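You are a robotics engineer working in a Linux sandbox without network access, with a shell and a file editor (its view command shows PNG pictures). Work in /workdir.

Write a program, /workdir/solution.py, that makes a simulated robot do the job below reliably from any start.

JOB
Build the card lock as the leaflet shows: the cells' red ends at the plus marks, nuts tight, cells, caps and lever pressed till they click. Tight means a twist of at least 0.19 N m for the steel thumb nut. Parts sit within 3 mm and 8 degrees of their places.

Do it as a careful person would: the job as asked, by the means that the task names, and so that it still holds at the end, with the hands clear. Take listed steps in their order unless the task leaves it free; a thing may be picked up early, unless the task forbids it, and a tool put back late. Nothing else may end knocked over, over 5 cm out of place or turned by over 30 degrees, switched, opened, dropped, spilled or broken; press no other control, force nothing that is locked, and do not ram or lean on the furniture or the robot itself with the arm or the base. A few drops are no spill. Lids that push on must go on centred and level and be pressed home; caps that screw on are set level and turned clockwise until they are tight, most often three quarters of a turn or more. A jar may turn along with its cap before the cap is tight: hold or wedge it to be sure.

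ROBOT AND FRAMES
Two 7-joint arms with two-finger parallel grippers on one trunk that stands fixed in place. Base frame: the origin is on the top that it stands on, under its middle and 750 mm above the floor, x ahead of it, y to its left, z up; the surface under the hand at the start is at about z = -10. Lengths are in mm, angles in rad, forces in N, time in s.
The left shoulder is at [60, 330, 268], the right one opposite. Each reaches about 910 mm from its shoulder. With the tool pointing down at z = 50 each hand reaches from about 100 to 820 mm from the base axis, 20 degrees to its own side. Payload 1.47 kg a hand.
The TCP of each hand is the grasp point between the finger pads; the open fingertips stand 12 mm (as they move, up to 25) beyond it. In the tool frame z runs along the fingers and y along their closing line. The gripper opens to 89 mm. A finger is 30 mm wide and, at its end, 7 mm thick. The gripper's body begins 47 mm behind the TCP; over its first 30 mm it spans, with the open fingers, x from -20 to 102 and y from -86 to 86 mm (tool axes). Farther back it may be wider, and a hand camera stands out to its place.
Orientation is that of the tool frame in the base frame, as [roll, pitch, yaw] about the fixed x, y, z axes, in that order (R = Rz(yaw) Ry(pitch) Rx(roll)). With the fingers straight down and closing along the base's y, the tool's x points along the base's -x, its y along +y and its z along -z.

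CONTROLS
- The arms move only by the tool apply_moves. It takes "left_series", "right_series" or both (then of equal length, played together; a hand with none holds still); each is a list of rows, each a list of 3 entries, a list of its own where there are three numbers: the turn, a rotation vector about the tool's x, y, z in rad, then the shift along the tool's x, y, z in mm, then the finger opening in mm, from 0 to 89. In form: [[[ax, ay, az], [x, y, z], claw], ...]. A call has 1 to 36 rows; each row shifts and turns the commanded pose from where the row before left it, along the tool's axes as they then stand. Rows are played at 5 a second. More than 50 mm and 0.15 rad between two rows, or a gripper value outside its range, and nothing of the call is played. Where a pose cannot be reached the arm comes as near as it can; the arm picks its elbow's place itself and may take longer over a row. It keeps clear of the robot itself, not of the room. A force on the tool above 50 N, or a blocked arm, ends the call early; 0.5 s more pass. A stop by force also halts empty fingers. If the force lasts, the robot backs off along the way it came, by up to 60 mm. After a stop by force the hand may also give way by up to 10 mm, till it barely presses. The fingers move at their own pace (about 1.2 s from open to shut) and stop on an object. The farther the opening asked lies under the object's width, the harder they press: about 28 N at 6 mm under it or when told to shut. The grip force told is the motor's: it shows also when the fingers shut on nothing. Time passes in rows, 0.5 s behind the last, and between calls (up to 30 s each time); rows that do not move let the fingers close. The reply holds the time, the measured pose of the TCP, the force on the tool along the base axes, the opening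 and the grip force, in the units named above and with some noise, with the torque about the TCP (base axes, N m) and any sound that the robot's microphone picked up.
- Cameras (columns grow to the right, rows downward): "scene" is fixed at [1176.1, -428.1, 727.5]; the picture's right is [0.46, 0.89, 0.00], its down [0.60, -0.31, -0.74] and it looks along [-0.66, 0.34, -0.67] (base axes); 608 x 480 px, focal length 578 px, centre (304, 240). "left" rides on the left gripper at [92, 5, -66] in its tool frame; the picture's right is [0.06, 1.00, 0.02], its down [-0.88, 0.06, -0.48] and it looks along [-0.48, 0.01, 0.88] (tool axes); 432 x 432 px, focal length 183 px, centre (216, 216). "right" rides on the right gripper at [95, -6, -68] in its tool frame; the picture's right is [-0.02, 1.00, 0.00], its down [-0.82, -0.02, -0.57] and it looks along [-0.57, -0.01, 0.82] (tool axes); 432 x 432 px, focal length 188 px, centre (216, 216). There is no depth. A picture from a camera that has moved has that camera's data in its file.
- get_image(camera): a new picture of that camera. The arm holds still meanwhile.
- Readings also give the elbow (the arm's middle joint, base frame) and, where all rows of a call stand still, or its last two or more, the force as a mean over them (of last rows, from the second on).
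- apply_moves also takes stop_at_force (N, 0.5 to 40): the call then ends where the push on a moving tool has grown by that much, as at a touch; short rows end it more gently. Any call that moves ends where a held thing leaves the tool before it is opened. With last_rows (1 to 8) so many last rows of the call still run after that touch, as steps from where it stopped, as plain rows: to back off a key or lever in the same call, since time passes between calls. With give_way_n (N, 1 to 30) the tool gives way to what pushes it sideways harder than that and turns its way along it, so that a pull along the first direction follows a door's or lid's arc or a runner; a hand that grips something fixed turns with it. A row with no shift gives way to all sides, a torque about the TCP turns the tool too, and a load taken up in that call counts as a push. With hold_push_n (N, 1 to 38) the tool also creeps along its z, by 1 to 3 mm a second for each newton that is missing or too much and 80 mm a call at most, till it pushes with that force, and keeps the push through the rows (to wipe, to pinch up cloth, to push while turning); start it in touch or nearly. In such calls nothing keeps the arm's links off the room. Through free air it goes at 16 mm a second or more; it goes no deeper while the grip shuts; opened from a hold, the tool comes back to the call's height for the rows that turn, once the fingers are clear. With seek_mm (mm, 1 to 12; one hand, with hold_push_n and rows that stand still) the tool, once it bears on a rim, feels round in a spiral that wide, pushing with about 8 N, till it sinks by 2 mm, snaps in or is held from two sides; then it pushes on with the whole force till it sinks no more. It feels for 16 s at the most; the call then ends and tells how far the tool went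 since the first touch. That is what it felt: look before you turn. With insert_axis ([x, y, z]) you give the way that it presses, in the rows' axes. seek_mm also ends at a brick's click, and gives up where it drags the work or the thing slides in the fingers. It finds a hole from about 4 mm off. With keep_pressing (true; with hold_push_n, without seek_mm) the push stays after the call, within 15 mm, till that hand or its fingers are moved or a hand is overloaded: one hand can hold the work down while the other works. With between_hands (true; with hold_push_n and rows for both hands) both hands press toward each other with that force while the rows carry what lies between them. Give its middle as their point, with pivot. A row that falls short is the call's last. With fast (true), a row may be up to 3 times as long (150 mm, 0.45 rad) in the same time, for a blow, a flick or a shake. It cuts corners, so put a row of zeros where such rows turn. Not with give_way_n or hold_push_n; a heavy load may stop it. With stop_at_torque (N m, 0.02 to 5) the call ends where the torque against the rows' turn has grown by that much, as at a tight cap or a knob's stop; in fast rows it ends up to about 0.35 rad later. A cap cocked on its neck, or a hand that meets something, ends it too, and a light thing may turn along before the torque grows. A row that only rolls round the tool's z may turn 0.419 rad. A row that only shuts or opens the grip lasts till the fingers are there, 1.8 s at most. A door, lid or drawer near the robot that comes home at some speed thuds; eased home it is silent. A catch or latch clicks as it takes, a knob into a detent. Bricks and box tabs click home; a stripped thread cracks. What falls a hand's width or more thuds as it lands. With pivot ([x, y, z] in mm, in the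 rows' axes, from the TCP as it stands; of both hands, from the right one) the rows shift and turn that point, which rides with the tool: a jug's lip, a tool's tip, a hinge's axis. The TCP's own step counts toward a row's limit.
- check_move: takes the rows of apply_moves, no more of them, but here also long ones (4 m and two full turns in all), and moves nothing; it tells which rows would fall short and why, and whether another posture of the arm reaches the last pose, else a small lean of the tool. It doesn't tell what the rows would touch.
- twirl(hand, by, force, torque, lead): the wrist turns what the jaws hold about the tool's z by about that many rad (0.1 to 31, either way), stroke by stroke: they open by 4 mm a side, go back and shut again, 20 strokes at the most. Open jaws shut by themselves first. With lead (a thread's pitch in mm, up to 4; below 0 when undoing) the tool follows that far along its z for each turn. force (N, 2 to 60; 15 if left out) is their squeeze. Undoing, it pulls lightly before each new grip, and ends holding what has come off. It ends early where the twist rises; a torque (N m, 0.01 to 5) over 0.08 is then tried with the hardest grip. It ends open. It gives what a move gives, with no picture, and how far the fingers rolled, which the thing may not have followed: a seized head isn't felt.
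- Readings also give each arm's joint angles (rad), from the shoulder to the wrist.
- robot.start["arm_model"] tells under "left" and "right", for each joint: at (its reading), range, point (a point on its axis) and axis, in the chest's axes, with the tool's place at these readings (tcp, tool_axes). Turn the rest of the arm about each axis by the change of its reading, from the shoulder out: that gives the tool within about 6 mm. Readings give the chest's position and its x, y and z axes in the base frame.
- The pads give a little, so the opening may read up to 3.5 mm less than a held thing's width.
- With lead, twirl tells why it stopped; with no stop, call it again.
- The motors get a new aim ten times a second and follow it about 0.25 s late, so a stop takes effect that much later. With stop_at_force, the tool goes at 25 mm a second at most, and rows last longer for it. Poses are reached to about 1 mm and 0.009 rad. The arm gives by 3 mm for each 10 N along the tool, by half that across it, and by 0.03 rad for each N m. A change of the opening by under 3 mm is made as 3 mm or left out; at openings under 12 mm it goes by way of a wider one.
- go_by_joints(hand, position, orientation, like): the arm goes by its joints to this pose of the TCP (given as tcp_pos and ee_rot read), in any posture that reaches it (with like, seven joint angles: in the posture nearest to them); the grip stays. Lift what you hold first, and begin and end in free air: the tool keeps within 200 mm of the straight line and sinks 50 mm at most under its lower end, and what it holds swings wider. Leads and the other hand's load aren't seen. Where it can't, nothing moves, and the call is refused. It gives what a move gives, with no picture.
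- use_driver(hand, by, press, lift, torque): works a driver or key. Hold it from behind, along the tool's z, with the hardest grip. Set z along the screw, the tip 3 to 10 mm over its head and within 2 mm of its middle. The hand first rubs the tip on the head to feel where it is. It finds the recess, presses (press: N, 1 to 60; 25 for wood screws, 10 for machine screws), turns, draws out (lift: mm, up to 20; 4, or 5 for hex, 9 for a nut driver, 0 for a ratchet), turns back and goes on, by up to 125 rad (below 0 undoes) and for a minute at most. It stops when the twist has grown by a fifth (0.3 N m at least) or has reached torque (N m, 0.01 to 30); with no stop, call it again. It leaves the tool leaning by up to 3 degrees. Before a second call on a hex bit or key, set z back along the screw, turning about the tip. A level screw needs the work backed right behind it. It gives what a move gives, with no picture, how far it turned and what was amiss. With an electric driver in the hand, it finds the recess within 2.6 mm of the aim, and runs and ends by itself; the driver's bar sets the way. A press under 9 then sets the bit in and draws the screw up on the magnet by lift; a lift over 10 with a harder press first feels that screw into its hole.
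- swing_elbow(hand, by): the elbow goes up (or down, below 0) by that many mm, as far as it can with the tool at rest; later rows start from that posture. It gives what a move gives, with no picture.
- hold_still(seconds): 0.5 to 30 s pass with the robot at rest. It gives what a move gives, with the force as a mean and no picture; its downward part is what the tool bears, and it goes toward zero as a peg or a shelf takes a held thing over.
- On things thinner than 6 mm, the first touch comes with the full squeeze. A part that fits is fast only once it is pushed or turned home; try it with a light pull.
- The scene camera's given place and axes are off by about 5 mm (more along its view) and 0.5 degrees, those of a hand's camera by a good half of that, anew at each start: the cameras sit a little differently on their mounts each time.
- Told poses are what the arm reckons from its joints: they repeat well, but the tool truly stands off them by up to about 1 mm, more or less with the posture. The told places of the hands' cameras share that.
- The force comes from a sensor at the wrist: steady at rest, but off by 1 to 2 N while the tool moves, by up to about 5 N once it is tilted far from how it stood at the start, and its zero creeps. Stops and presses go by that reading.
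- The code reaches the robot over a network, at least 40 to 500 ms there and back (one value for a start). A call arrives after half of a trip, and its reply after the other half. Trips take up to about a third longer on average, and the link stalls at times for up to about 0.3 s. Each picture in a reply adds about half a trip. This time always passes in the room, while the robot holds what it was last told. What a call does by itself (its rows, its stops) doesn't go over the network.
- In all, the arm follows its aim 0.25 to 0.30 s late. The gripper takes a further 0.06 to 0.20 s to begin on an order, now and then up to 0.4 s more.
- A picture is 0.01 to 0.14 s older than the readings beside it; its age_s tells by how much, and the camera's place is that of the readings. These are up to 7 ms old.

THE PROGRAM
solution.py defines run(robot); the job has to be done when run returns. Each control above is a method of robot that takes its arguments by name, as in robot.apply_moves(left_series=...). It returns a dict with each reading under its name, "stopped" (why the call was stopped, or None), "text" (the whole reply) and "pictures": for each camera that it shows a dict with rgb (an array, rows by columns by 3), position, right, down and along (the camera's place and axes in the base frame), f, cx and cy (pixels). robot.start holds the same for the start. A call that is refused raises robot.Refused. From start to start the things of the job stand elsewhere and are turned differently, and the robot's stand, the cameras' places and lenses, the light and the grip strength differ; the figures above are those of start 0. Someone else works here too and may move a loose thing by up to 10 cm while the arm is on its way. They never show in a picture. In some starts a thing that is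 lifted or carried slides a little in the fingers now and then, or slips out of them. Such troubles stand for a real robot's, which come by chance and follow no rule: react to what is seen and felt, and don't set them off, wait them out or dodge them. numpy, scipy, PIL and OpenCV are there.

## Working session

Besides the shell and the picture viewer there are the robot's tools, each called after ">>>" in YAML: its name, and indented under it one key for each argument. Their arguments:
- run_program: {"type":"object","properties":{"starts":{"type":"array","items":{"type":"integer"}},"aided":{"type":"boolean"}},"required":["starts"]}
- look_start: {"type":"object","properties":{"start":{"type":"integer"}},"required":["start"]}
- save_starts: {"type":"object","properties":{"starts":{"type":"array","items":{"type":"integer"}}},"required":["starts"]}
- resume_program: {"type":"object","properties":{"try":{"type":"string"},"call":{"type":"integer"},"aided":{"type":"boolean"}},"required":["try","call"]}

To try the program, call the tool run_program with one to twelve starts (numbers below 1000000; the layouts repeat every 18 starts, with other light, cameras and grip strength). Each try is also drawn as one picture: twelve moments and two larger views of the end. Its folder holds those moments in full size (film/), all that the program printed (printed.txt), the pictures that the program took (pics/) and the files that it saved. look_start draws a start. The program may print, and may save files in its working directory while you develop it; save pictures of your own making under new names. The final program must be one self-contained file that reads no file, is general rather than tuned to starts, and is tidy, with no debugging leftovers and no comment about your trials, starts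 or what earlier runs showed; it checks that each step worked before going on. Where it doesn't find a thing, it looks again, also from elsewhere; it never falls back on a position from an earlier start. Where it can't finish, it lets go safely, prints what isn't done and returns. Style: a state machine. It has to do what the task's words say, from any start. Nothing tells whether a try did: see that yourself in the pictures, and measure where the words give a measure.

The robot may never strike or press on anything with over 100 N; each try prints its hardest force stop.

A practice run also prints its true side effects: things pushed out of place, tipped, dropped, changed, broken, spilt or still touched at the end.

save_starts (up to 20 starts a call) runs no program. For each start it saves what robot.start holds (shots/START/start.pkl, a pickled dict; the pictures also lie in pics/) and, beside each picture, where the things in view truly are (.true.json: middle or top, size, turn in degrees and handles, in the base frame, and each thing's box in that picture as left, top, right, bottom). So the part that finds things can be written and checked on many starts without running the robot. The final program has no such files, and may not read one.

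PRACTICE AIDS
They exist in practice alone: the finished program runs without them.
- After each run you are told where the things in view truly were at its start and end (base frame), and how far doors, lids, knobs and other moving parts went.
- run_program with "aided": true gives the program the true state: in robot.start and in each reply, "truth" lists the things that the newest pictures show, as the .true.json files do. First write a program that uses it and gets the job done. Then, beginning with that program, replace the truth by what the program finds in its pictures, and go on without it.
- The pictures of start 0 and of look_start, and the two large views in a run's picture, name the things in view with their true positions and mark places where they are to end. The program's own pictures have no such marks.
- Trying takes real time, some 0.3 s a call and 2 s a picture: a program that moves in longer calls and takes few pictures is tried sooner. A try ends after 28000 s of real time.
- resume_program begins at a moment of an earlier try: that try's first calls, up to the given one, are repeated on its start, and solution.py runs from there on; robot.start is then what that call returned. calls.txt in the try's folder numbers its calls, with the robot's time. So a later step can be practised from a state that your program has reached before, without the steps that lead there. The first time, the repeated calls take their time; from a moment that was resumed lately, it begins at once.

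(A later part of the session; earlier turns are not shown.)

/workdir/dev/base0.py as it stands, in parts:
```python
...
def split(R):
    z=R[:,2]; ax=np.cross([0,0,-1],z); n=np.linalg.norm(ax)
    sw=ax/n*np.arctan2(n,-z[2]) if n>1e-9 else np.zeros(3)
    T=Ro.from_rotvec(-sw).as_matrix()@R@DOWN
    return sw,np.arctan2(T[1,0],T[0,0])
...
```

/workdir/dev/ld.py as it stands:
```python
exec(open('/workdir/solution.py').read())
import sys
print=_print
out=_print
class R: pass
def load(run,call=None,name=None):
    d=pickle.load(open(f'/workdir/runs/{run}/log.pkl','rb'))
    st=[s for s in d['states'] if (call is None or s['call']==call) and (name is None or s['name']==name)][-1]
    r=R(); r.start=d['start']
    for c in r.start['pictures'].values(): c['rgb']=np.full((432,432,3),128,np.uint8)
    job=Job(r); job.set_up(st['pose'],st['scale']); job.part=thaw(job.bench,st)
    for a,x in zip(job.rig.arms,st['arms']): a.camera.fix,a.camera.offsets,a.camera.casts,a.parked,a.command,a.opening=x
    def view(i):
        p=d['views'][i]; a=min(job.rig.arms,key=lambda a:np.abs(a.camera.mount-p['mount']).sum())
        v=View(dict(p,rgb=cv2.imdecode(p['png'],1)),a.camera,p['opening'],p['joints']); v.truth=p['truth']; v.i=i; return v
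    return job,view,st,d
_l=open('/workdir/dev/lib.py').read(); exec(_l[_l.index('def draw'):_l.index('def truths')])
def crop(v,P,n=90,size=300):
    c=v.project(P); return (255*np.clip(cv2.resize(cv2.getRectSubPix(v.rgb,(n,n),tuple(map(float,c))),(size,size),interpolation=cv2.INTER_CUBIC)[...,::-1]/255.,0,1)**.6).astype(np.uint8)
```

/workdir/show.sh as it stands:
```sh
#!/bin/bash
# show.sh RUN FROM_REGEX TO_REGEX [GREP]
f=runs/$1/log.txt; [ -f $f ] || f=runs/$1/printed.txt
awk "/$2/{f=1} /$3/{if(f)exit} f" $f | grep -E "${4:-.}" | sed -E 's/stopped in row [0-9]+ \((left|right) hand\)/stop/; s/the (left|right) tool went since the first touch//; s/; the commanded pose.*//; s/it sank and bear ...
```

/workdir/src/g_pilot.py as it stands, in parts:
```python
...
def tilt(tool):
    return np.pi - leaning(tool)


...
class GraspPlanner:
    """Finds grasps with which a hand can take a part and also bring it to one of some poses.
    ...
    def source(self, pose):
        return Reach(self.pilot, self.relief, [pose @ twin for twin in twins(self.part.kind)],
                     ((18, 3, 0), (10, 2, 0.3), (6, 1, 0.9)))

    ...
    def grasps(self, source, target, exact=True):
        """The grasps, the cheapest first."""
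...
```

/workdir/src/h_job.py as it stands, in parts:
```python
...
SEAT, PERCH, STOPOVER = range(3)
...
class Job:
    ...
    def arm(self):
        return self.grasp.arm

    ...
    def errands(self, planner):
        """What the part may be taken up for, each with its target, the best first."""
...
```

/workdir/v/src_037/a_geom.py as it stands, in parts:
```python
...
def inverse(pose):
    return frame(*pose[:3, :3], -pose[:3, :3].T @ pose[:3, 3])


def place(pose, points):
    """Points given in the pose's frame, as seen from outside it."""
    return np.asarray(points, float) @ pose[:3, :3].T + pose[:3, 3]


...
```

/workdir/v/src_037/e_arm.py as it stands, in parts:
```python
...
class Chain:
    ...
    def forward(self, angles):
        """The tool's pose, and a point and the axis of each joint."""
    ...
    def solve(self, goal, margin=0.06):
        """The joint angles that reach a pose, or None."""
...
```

```bash
cd /workdir; ./show.sh 044_start72 'choose_grasp spindle' 'insert spindle' | cut -c1-170; echo; ./show.sh 044_start81 'pick cassette' 'survey' | cut -c1-130 | head -24; echo;  ./show.sh 044_start69 'pick cassette' 'survey' | cut -c1-130 | head -24; echo; grep -B14 -A2 "Setback" runs/044_start90/log.txt | tr -s ' ' | cut -c1-140
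```

```text
[507 t846 cpu169 v100] choose_grasp spindle
 grasp 0 left 3.50 tilt 0.47/0.47 [4.39 0. 28.01] 8 18 8
[518 t867 cpu171 v100] pick spindle
 pregrasp [-0.02 0.3 -0.] <m0.47 e0.47 p0.80 s0.97>
LEANT apply_moves the left forearm leant on something, up to 6 N
LEANT apply_moves the left forearm leant on something, up to 9 N
 left 0.25 width 0.35 27.1 [0. 0.2 1.4]
LEANT apply_moves the left forearm leant on something, up to 12 N
 hold v101 [0.44 0.43] [0.1 0. 0.1] [-0. -0.1 -0.] [-0.2 0.1 0.7] [-0.7 -1.5 -0.2] err [0.3 0.1 -0.9]
[524 t876 cpu171 v102] carry spindle
 hold v102 [0.21 0.17] [-0.1 -0.1 -0.1] [0. 0. 0.] [1.1 0.2 -2.1] [-0. -1.6 0.5] err [0.4 -0. -0.4]
 track 0 [0.06 0.38] 0.09 0.48

[454 t778 cpu173 v97] pick cassette
 pregrasp [0.42 0.12 0.02] <m0.63 e0.64 p0.94 s0.92>
 left -0.14 width 0.11 27.5 [0.2 -0.3 0.2]
 hold v98 [0.67 0.68] [0.1 -0.1 0.3] [-0. 0.1 0.] [-0.2 -0. 0.7] [-0.5 0.6 -0.2] err [0.5 -1.1 -1.2]
[460 t788 cpu173 v99] carry cassette
 hold v99 [0.65 0.66] [-0. -0. 0.] [-0. 0. -0.] [-0.4 -0. 0.5] [0.2 0.8 0.1] err [-1. -0.4 -1.5]
 track 0 [0.14 -0.35] -0.00 0.47
[466 t799 cpu174 v100] insert cassette
 hold v100 [0.62 0.64] [0.2 0. -0.2] [-0. -0.1 0.] [0.4 0.1 -0.3] [-0.8 0.1 0.6] err [-1.5 0.1 -1.]
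 track 0 [0.16 0.15] -0.00 0.48
 land [0. 0. 0.] -> [-0.36 -0.63 7.03] [-0.31 0.1 0.08] [-0.5 -0.8 2.9]
 land [0.32 0.51 0.09] -> [-0.35 0.29 5.72] [-0.09 0.08 0.08] [0.1 -0.2 -0.2]
 hold v101 [0.55 0.56] [-0.1 -0. 0.1] [-0.1 -0. 0.] [-0.2 0. 0.2] [-0.3 0.3 0.5] err [-1.9 0.3 -1.4]
 land [0.95 0.35 0.3] -> [1.21 -0.13 6.95] [0.11 -0.28 0.5] [-0.4 0. 2.6]
 land [0.53 0.77 -0.18] -> [0.33 0.39 7.05] [-0.04 0.03 -0.02] [-1.1 0.4 3.1]
 land [0.59 -0.43 -0.06] -> [0.72 -0.91 6.85] [-0.21 0.04 -0.13] [-0.7 0.7 2.9]
 land [-1.1 0.27 -0.07] -> [-0.75 -0.4 6.94] [-0.2 0.16 -0.02] [-0.6 0.3 2.7]
 land [-1.12 1.29 -0.22] -> [-1.26 0.93 6.93] [-0.15 0.15 -0.02] [-0.6 0.8 2.9]
 land [0.78 1.33 0.06] -> [0.31 0.99 6.82] [-0.04 0.03 -0.02] [-1.2 0.4 3.3]
 hold v102 [0.59 0.6] [-0. -0.1 -0.] [0.2 -0. -0.3] [0. -0.1 0.] [0.3 0.3 -0.6] err [-1.7 -0. -1.6]
 land [-1.36 0.23 0.13] -> [-1.28 -0.59 7.21] [0.26 0.23 0.26] [-0.7 0.4 3.]
 land [0.33 -0.15 -0.06] -> [0.01 -0.32 5.4] [0.21 -0.29 -0.21] [-0.6 -0.1 0.]
 land [1.37 1.32 -0.01] -> [1.6 0.79 6.89] [0.21 -0.29 -0.21] [-1.1 0.6 3.9]
 land [-0.44 2.01 0.01] -> [-0.42 1.78 6.99] [-0.16 0.1 0.25] [-1.1 0.3 2.7]

[462 t916 cpu164 v99] pick cassette
 pregrasp [-0.51 0.33 -0.09] <m0.51 e0.52 p0.93 s0.92>
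 left -0.93 width 0.14 28.4 [-0.3 0.1 -0.2]
 hold v100 [0.53 0.57] [-0.1 0.1 0.3] [-0. 0.1 0.1] [-0.3 0.3 0.8] [-0.7 1. 0.1] err [0.5 0.3 -0.3]
[468 t927 cpu164 v101] carry cassette
 hold v101 [0.52 0.56] [-0.1 -0.1 0.] [-0.1 0.5 -0.] [-0.3 -0.1 0.6] [-0.6 1. 0.1] err [-0. -0.2 -0.4]
 track 0 [0.03 -0.28] -0.07 0.46
[472 t933 cpu164 v102] insert cassette
 hold v102 [0.47 0.48] [0.2 -0. -0.1] [0.1 -0.6 -0.2] [0.3 -0.1 0.1] [0.1 0.5 -0.4] err [0.6 -0.3 -0.]
 track 0 [-0.13 -0.09] 0.03 0.33
 track 3 [-0.22 -0.17] 0.25 0.26
 track 8 [-0.17 -0.15] 0.17 0.24
 track 8 [-0.14 -0.16] 0.17 0.25
 land [0. 0. 0.] -> [0.42 -0.05 6.43] [-0.03 0.02 -0.29] [-1.1 -0.8 2.4]
 land [-0.62 0.04 0.02] -> [-1.14 0.28 6.22] [0.03 0.13 0.23] [-0.9 -0.9 2.4]
 hold v103 [0.41 0.42] [0. 0.1 0.] [0. -0. 0.1] [-0.2 0.1 0.5] [0.7 1.1 0.9] err [0.3 -0.8 -1.]
 land [-0.25 -0.5 -0.02] -> [0.13 -0.61 5.81] [-0.15 0.12 0.15] [-0.8 -0.4 2.2]
 land [-0.26 0.43 -0.2] -> [0.35 0.8 4.57] [0.02 0.06 -0.34] [-0.3 0. -1.]
 land [-0.75 -0.14 -0.08] -> [-0.49 0.3 6.17] [0.02 0.11 -0.37] [-0.8 -0.8 2.1]
 land [-0.96 -1.04 0.06] -> [-0.85 -1.2 6.27] [0.03 0.21 0.1] [-0.7 -0.9 2.1]
 land [0.86 -0.66 -0.13] -> [0.95 0.1 6.07] [0.02 0.05 0.07] [-1. -0.9 2.1]
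 land [-0.8 0.84 0.1] -> [-0.55 0.8 5.97] [0.03 0.21 0.1] [-0.7 -0.9 2.2]
 hold v104 [0.43 0.44] [-0.1 0.1 -0.1] [0.1 -0.4 0.1] [-0.2 0.1 0.1] [0.4 0. 1.1] err [0.3 -0.1 -0.7]
 land [-0.76 -0.76 0.06] -> [-0.5 -0.68 6.22] [-0.23 -0.11 0.09] [-0.7 -0.9 2.2]

 close 53 lever [318.5 -25.3 13.9] z [-0.5 0.87 -0.01] <m0.50 e0.50 p0.89 s0.96> err [0.5 1.7 0.9] tilt 90 yaw -150.0
[1000 t1991 cpu233 v168] judge lever
[1000 t1991 cpu233 v168] choose_grasp lever
 grasp 1 right 5.20 tilt 0.18/1.40 [ -5.42 -31.38 33.97] 18 18 8
[1004 t1999 cpu235 v168] pick lever
 pregrasp [-0.04 0.29 0.01] <m0.53 e0.54 p0.84 s0.96>
 left -0.37 width -0.35 28.1 [0.3 0.6 0.1]
 hold v169 [0.31 0.37] [-0. 0.1 0.3] [ 0.1 -0.3 -0.2] [ 0.2 -0. 1.5] [-0.6 1.8 -0.6] err [ 0.8 -0.8 -0.9]
[1010 t2008 cpu235 v170] carry lever
 hold v170 [0.22 0.31] [ 0. -0.4 -0. ] [0.1 0.1 0.4] [0.2 0.1 0.5] [-0.6 3.3 0.3] err [ 0.5 -1.6 -0.3]
 track 0 [0.19 0.07] 0.10 0.23
 track 3 [0.13 1.29] 0.11 0.14
 track 8 [0.14 1.29] 0.11 0.14
 track 8 [0.13 1.27] 0.17 0.14
Setback: the lock is not where it was.
[1014 t2016 cpu236 v171] recover lever
[1014 t2016 cpu236 v171] put_aside lever
```

```bash
cd /workdir; export OMP_NUM_THREADS=1; cat > v/t3.py <<'E'
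exec(open('/workdir/dev/ld.py').read())
import glob,re
log=lambda *a:0
def gap(job,a,q):
    T,P,A=a.chain.forward(q); L=job.bench.leaflet
    return round(L.shape.gap(place(inverse(L.pose),(P+100*A)[[3,5]])).min())
for run in ('044_start72','044_start90','044_start360000','032_start36'):
    job,view,st,d=load(run,None,'end')
    s=[s for s in d['states'] if s['name']=='pick' and s['left']==7][0]; a=job.rig.arms[0]
    c,r,q=[x for x in d['drift'] if x[0]<=s['call']][-1]; print(run,r,gap(job,a,r),gap(job,a,q))
s=[s for s in d['states'] if s['name']=='choose_grasp' and s['left']==7][0]
for HOUSING_RADIUS in (65,80,85,90,95,100,120):
    job,_,_,_=load(run,s['call'],'choose_grasp'); part=job.part; pl=GraspPlanner(job.pilot,part,0); src=pl.source(part.pose)
    for e,t in job.errands(pl):
        g=next(pl.grasps(src,t,exact=e!=STOPOVER),None)
        if g: print(HOUSING_RADIUS,e,g.arm.side,round(g.cost,2),round(tilt(g.start@g.tool),2),(g.start@g.tool)[:3,2],[gap(job,g.arm,g.arm.chain.solve(T@g.tool)) for T in(g.start,g.goal)]); break
    else: print(HOUSING_RADIUS,'none')
N=collections.defaultdict(list)
for f in glob.glob('/workdir/runs/0[34][124]_start*/log.txt'):
    for m in re.finditer(r'\] insert (\w+)\n((?:[^\[\n].*\n)*)',open(f).read()):
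        L=[[float(x) for x in re.findall(r'-?\d+\.\d*(?:e[-+]\d+)?',l)] for l in m[2].split('\n') if ' land ' in l]
        F=np.array([l[-1] for l in L])
        if len(F): N[m[1]].append((len(F),int((F[:-1]<np.median(np.r_[F,F.max()])-2).sum())))
for k,v in N.items(): v=np.array(v); print(k,len(v),'hops',v[:,0].mean().round(1),v[:,0].max(),'inserts with slack landings',(v[:,1]>0).sum(),'their hops',v[v[:,1]>0,0])
E
python v/t3.py
```

```text
044_start72 [ 0.22  1.08  0.18  0.96 -0.46  0.69  0.59] 72 95
044_start90 [ 0.26  1.02  0.11  1.1  -0.72  0.54  0.95] 90 105
044_start360000 [ 0.36  1.03 -0.05  1.1  -0.52  0.52  0.92] 112 105
032_start36 [ 0.41  1.12 -0.17  0.87 -0.07  0.74  0.5 ] 111 91
65 0 left 3.51 0.62 [ 0.58  0.06 -0.81] [77, 91]
80 0 left 3.51 0.62 [ 0.58  0.06 -0.81] [77, 91]
85 0 left 6.54 1.09 [ 0.88  0.09 -0.46] [85, 188]
90 2 left 5.58 0.8 [ 0.67  0.26 -0.7 ] [87, 287]
95 2 left 6.84 0.95 [ 0.77  0.27 -0.58] [91, 293]
100 none
120 none
cell 128 hops 1.2 3 inserts with slack landings 3 their hops [2 2 2]
circuit 32 hops 2.1 13 inserts with slack landings 5 their hops [ 2  2  2  7 13]
motor 32 hops 1.8 8 inserts with slack landings 6 their hops [2 6 2 8 2 2]
cassette 34 hops 4.9 28 inserts with slack landings 6 their hops [28  7 28 14 19 10]
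spindle 32 hops 1.2 6 inserts with slack landings 2 their hops [2 6]
cover 32 hops 1.3 8 inserts with slack landings 1 their hops [2]
nut 64 hops 2.8 22 inserts with slack landings 17 their hops [ 6  3 21  3  9  9  2  2 22  3  6  4  2  8  3 10  5]
cap 39 hops 7.5 29 inserts with slack landings 0 their hops []
lens 32 hops 2.0 3 inserts with slack landings 1 their hops [3]
lever 32 hops 1.9 28 inserts with slack landings 0 their hops []
```

```bash
cd /workdir && ls && wc -l src/*.py && cat src/e_arm.py
```

```text
ba.py
crops.py
dev
final.py
mk.py
mont.py
ortho0.py
pics
runs
shots
show.sh
solution.py
src
start0
tab.py
v
   118 src/a_geom.py
   146 src/b_solid.py
   152 src/c_kit.py
   356 src/d_sight.py
   236 src/e_arm.py
   412 src/f_bench.py
   345 src/g_pilot.py
   617 src/h_job.py
  2382 total
# ---------------------------------------------------------------------------
# The arms
# ---------------------------------------------------------------------------

WIDE_OPEN = 89.0
MOST_ROWS, ROW_SHIFT, ROW_TURN = 36, 45.0, 0.14
DOWNWARD = turn(np.pi * Y)


class Setback(Exception):
    """A step did not come off."""


class Rig:
    """The robot, its newest readings, and how many clicks it has heard."""

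    def __init__(self, robot):
        self.robot = robot
        self.reply = robot.start
        self.clicks = 0
        self.arms = [Arm(self, side) for side in ("left", "right")]

    def call(self, control, **arguments):
        self.reply = getattr(self.robot, control)(**arguments)
        self.clicks += any(sound in str(self.reply.get("heard")) for sound in ("snap", "click"))
        return self.reply

    def other(self, arm):
        return self.arms[1 - self.arms.index(arm)]


def rows_needed(start, goal, step=ROW_SHIFT):
    change = inverse(start) @ goal
    return max(length(change[:3, 3]) / step, length(rotvec(change)) / ROW_TURN)


class Chain:
    """An arm's joints. The upper arm is never rolled, which keeps the elbow on top."""

    def __init__(self, start, side):
        model = start["arm_model"][side]
        chest = frame(*start["chest axes"], start["chest position"])
        self.rest, self.limits = np.array(model["at"]), np.array(model["range"])
        self.points = place(chest, model["point"])
        self.axes = unit(np.array(model["axis"]) @ chest[:3, :3].T)
        tool = chest @ frame(*model["tool_axes"], model["tcp"])
        self.tool = shift(tool[:3, 3]) @ turn(rotvec(tool))
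        self.shoulder = self.points[0]

    def forward(self, angles):
        """The tool's pose, and a point and the axis of each joint."""
        pose, points, axes = np.eye(4), [], []
        for point, axis, angle in zip(self.points, self.axes, angles - self.rest):
            points.append(pose[:3, :3] @ point + pose[:3, 3])
            axes.append(pose[:3, :3] @ axis)
            step = turn(axis * angle)
            step[:3, 3] = point - step[:3, :3] @ point
            pose = pose @ step
        return pose @ self.tool, np.array(points), np.array(axes)

    def sweep(self, first, last):
        """The tool's poses, about a row apart, as the joints swing evenly from one posture to another."""
        rough = [self.forward(angles)[0] for angles in np.linspace(first, last, 13)]
        rows = np.cumsum([0] + [rows_needed(*pair) + 1e-6 for pair in itertools.pairwise(rough)])
        shares = np.interp(np.linspace(0, rows[-1], int(1.1 * rows[-1]) + 2), rows, np.linspace(0, 1, len(rows)))
        return [self.forward(first + share * (last - first))[0] for share in shares]

    def solve(self, goal, margin=0.06):
        """The joint angles that reach a pose, or None."""
        wrist = place(goal @ inverse(self.tool), self.points[6]) - self.shoulder
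        angles = np.array([np.arctan2(wrist[1], wrist[0]) * self.axes[0, 2], 0, 0, 2, 0, 1.2, 0])
        tool, _, axes = self.forward(angles)
        angles[6] = rotvec(goal @ inverse(tool)) @ axes[6]
        for _ in range(30):
            tool, points, axes = self.forward(angles)
            error = np.r_[(goal[:3, 3] - tool[:3, 3]) / 300, rotvec(goal @ inverse(tool))]
            if np.abs(error).max() < 3e-4:
                angles[6] = (angles[6] + np.pi) % (2 * np.pi) - np.pi
                inside = (angles > self.limits[:, 0] + margin) & (angles < self.limits[:, 1] - margin)
                return angles if inside.all() else None
            rates = np.c_[np.cross(axes, tool[:3, 3] - points) / 300, axes].T
            rates[:, 2] = 0
            step = rates.T @ np.linalg.solve(rates @ rates.T + 1e-4 * np.eye(6), error)
            angles = angles + step * min(1, 0.5 / np.abs(step).max())
        return None


class Arm:
    """One arm with its gripper and camera.

    Its pose and its aim are where the told pose and the command truly lie. Its hold is the pose of
    its load in the tool's frame.
    """

    def __init__(self, rig, side):
        self.rig, self.side = rig, side
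        self.chain = Chain(rig.robot.start, side)
        self.command = self.told
        self.opening = min(WIDE_OPEN, max(0.0, self.width))
        self.camera = Camera(rig.robot.start["pictures"][side], self.told)
        self.parked = False
        self.load = self.hold = None

    def reading(self, name):
        return np.array(self.rig.reply[f"{self.side}_{name}"], float)

    @property
    def told(self):
        return shift(self.reading("tcp_pos")) @ turn(Rotation.from_euler("xyz", self.reading("ee_rot")).as_rotvec())

    @property
    def joints(self):
        return self.chain.forward(self.reading("joint angles"))[1:]

    @property
    def pose(self):
        return bend(self.joints, self.camera.offsets) @ self.told

    @property
    def aim(self):
        return bend(self.joints, self.camera.offsets) @ self.command

    @aim.setter
    def aim(self, pose):
        self.command = inverse(bend(self.joints, self.camera.offsets)) @ pose

    @property
    def width(self):
        return float(self.reading("grip_width"))

    @property
    def twisted(self):
        """Whether the upper arm has rolled far from the postures that the chain plans with."""
        return abs(self.reading("joint angles")[2]) > 1

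    def view(self, reply):
        return View(reply["pictures"][self.side], self.camera, self.width, self.joints)

    def look(self):
        return self.view(self.rig.robot.get_image(camera=self.side))

    def rows(self, way, step=ROW_SHIFT):
        """The rows that lead from the aim straight to each pose of a way in turn."""
        rows = []
        for start, goal in itertools.pairwise((self.aim, *way)):
            change, count = inverse(start) @ goal, int(rows_needed(start, goal, step)) + 1
            twist = rotvec(change) / count
            rows += [[twist.tolist(), (change[:3, 3] @ turn(twist * n)[:3, :3] / count).tolist(), self.opening]
                     for n in range(count)]
        return rows

    def still(self, count):
        return [[[0, 0, 0], [0, 0, 0], self.opening]] * count

    def play(self, rows, **options):
        """Plays rows; tells why they were stopped, if they were."""
        for first in range(0, len(rows), MOST_ROWS):
            series = {f"{self.side}_series": rows[first:first + MOST_ROWS]}
            reply = self.rig.call("apply_moves", **series, **options)
            if reply["stopped"] or "a touch" in reply["text"]:
                break
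        return self.rig.reply["stopped"]

    def rehearse(self, *way):
        """What the robot says of a way through some poses."""
        numbers = np.linspace(0, len(way) - 2, min(len(way), MOST_ROWS) - 1).round().astype(int)
        poses = [self.aim, *[way[n] for n in numbers], way[-1]]
        changes = [inverse(start) @ goal for start, goal in itertools.pairwise(poses)]
        rows = [[rotvec(change).tolist(), change[:3, 3].tolist(), self.opening] for change in changes]
        return self.rig.robot.check_move(**{f"{self.side}_series": rows})["text"]

    def reaches(self, *way):
        return "fall short" not in self.rehearse(*way)

    def has_room_at(self, pose):
        return "no clear posture" not in self.rehearse(pose)

    def follow(self, *way, step=ROW_SHIFT):
        """Goes through poses in free air. Where the tool ends up tells a little about where it was aimed."""
        rows, self.aim = self.rows(way, step), way[-1]
        stopped = self.play(rows + self.still(1))
        miss = inverse(self.command) @ self.told
        missed(self, miss)
        if stopped or length(miss[:3, 3]) > 12:
            self.command = self.told
            raise Setback(f"the {self.side} hand did not arrive: {stopped or 'it fell short'}")
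        trust = 0.2 + 0.8 * ramp(length(miss[:3, 3]), 1, 4)
        self.command = self.command @ shift(trust * miss[:3, 3]) @ turn(trust * rotvec(miss))

    def feel(self, way, force, step=1.5, lean=False):
        """Shifts by a vector, or till the tool touches something, on which it may lean by one more row.

        Tells how much of the way is left.
        """
        goal = shift(way) @ self.aim
        rows, self.aim = self.rows([goal], step), goal
        stopped = self.play(rows, stop_at_force=force, **({"last_rows": 1} if lean else {}))
        left = (goal - self.pose)[:3, 3] @ unit(way)
        leans = "a touch" in self.rig.reply["text"]
        if stopped or leans:
            self.aim = shift((leans * step - left) * unit(way)) @ self.aim
        return left

    def roll_to(self, goal):
        """Rolls briskly about the fingers to a pose that lies close by."""
        roll = rotvec(inverse(self.aim) @ goal)[2]
        self.aim = self.aim @ turn(roll * Z)
        self.play([[[0, 0, roll / 4], [0, 0, 0], self.opening]] * 4 + self.rows([goal]))
        self.aim = goal

    def back_off(self, distance=30.0):
        """Draws the tool back along its fingers after a call that has moved the aim by itself."""
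        self.play([[[0, 0, 0], [0, 0, -distance / 3], self.opening]] * 3 + self.still(1))
        self.aim = self.pose

    def grip(self, opening):
        opening = float(np.clip(opening, 0, WIDE_OPEN))
        if abs(opening - self.opening) > 1:
            self.opening = opening
            if self.play(self.still(1)):
                self.command = self.told

    def raise_elbow(self):
        """Swings the elbow back to the top if it has strayed."""
        if abs(np.sin(self.reading("joint angles")[1:3]).prod()) > 0.25:
            with contextlib.suppress(self.rig.robot.Refused):
                self.rig.call("swing_elbow", hand=self.side, by=200)

    def jump(self, goal, angles):
        """Goes to a pose by the joints, in the posture nearest to some angles."""
        orientation = Rotation.from_matrix(goal[:3, :3]).as_euler("xyz")
        self.rig.call("go_by_joints", hand=self.side, position=goal[:3, 3].tolist(),
                      orientation=orientation.tolist(), like=angles.tolist())
        self.aim = self.pose
```

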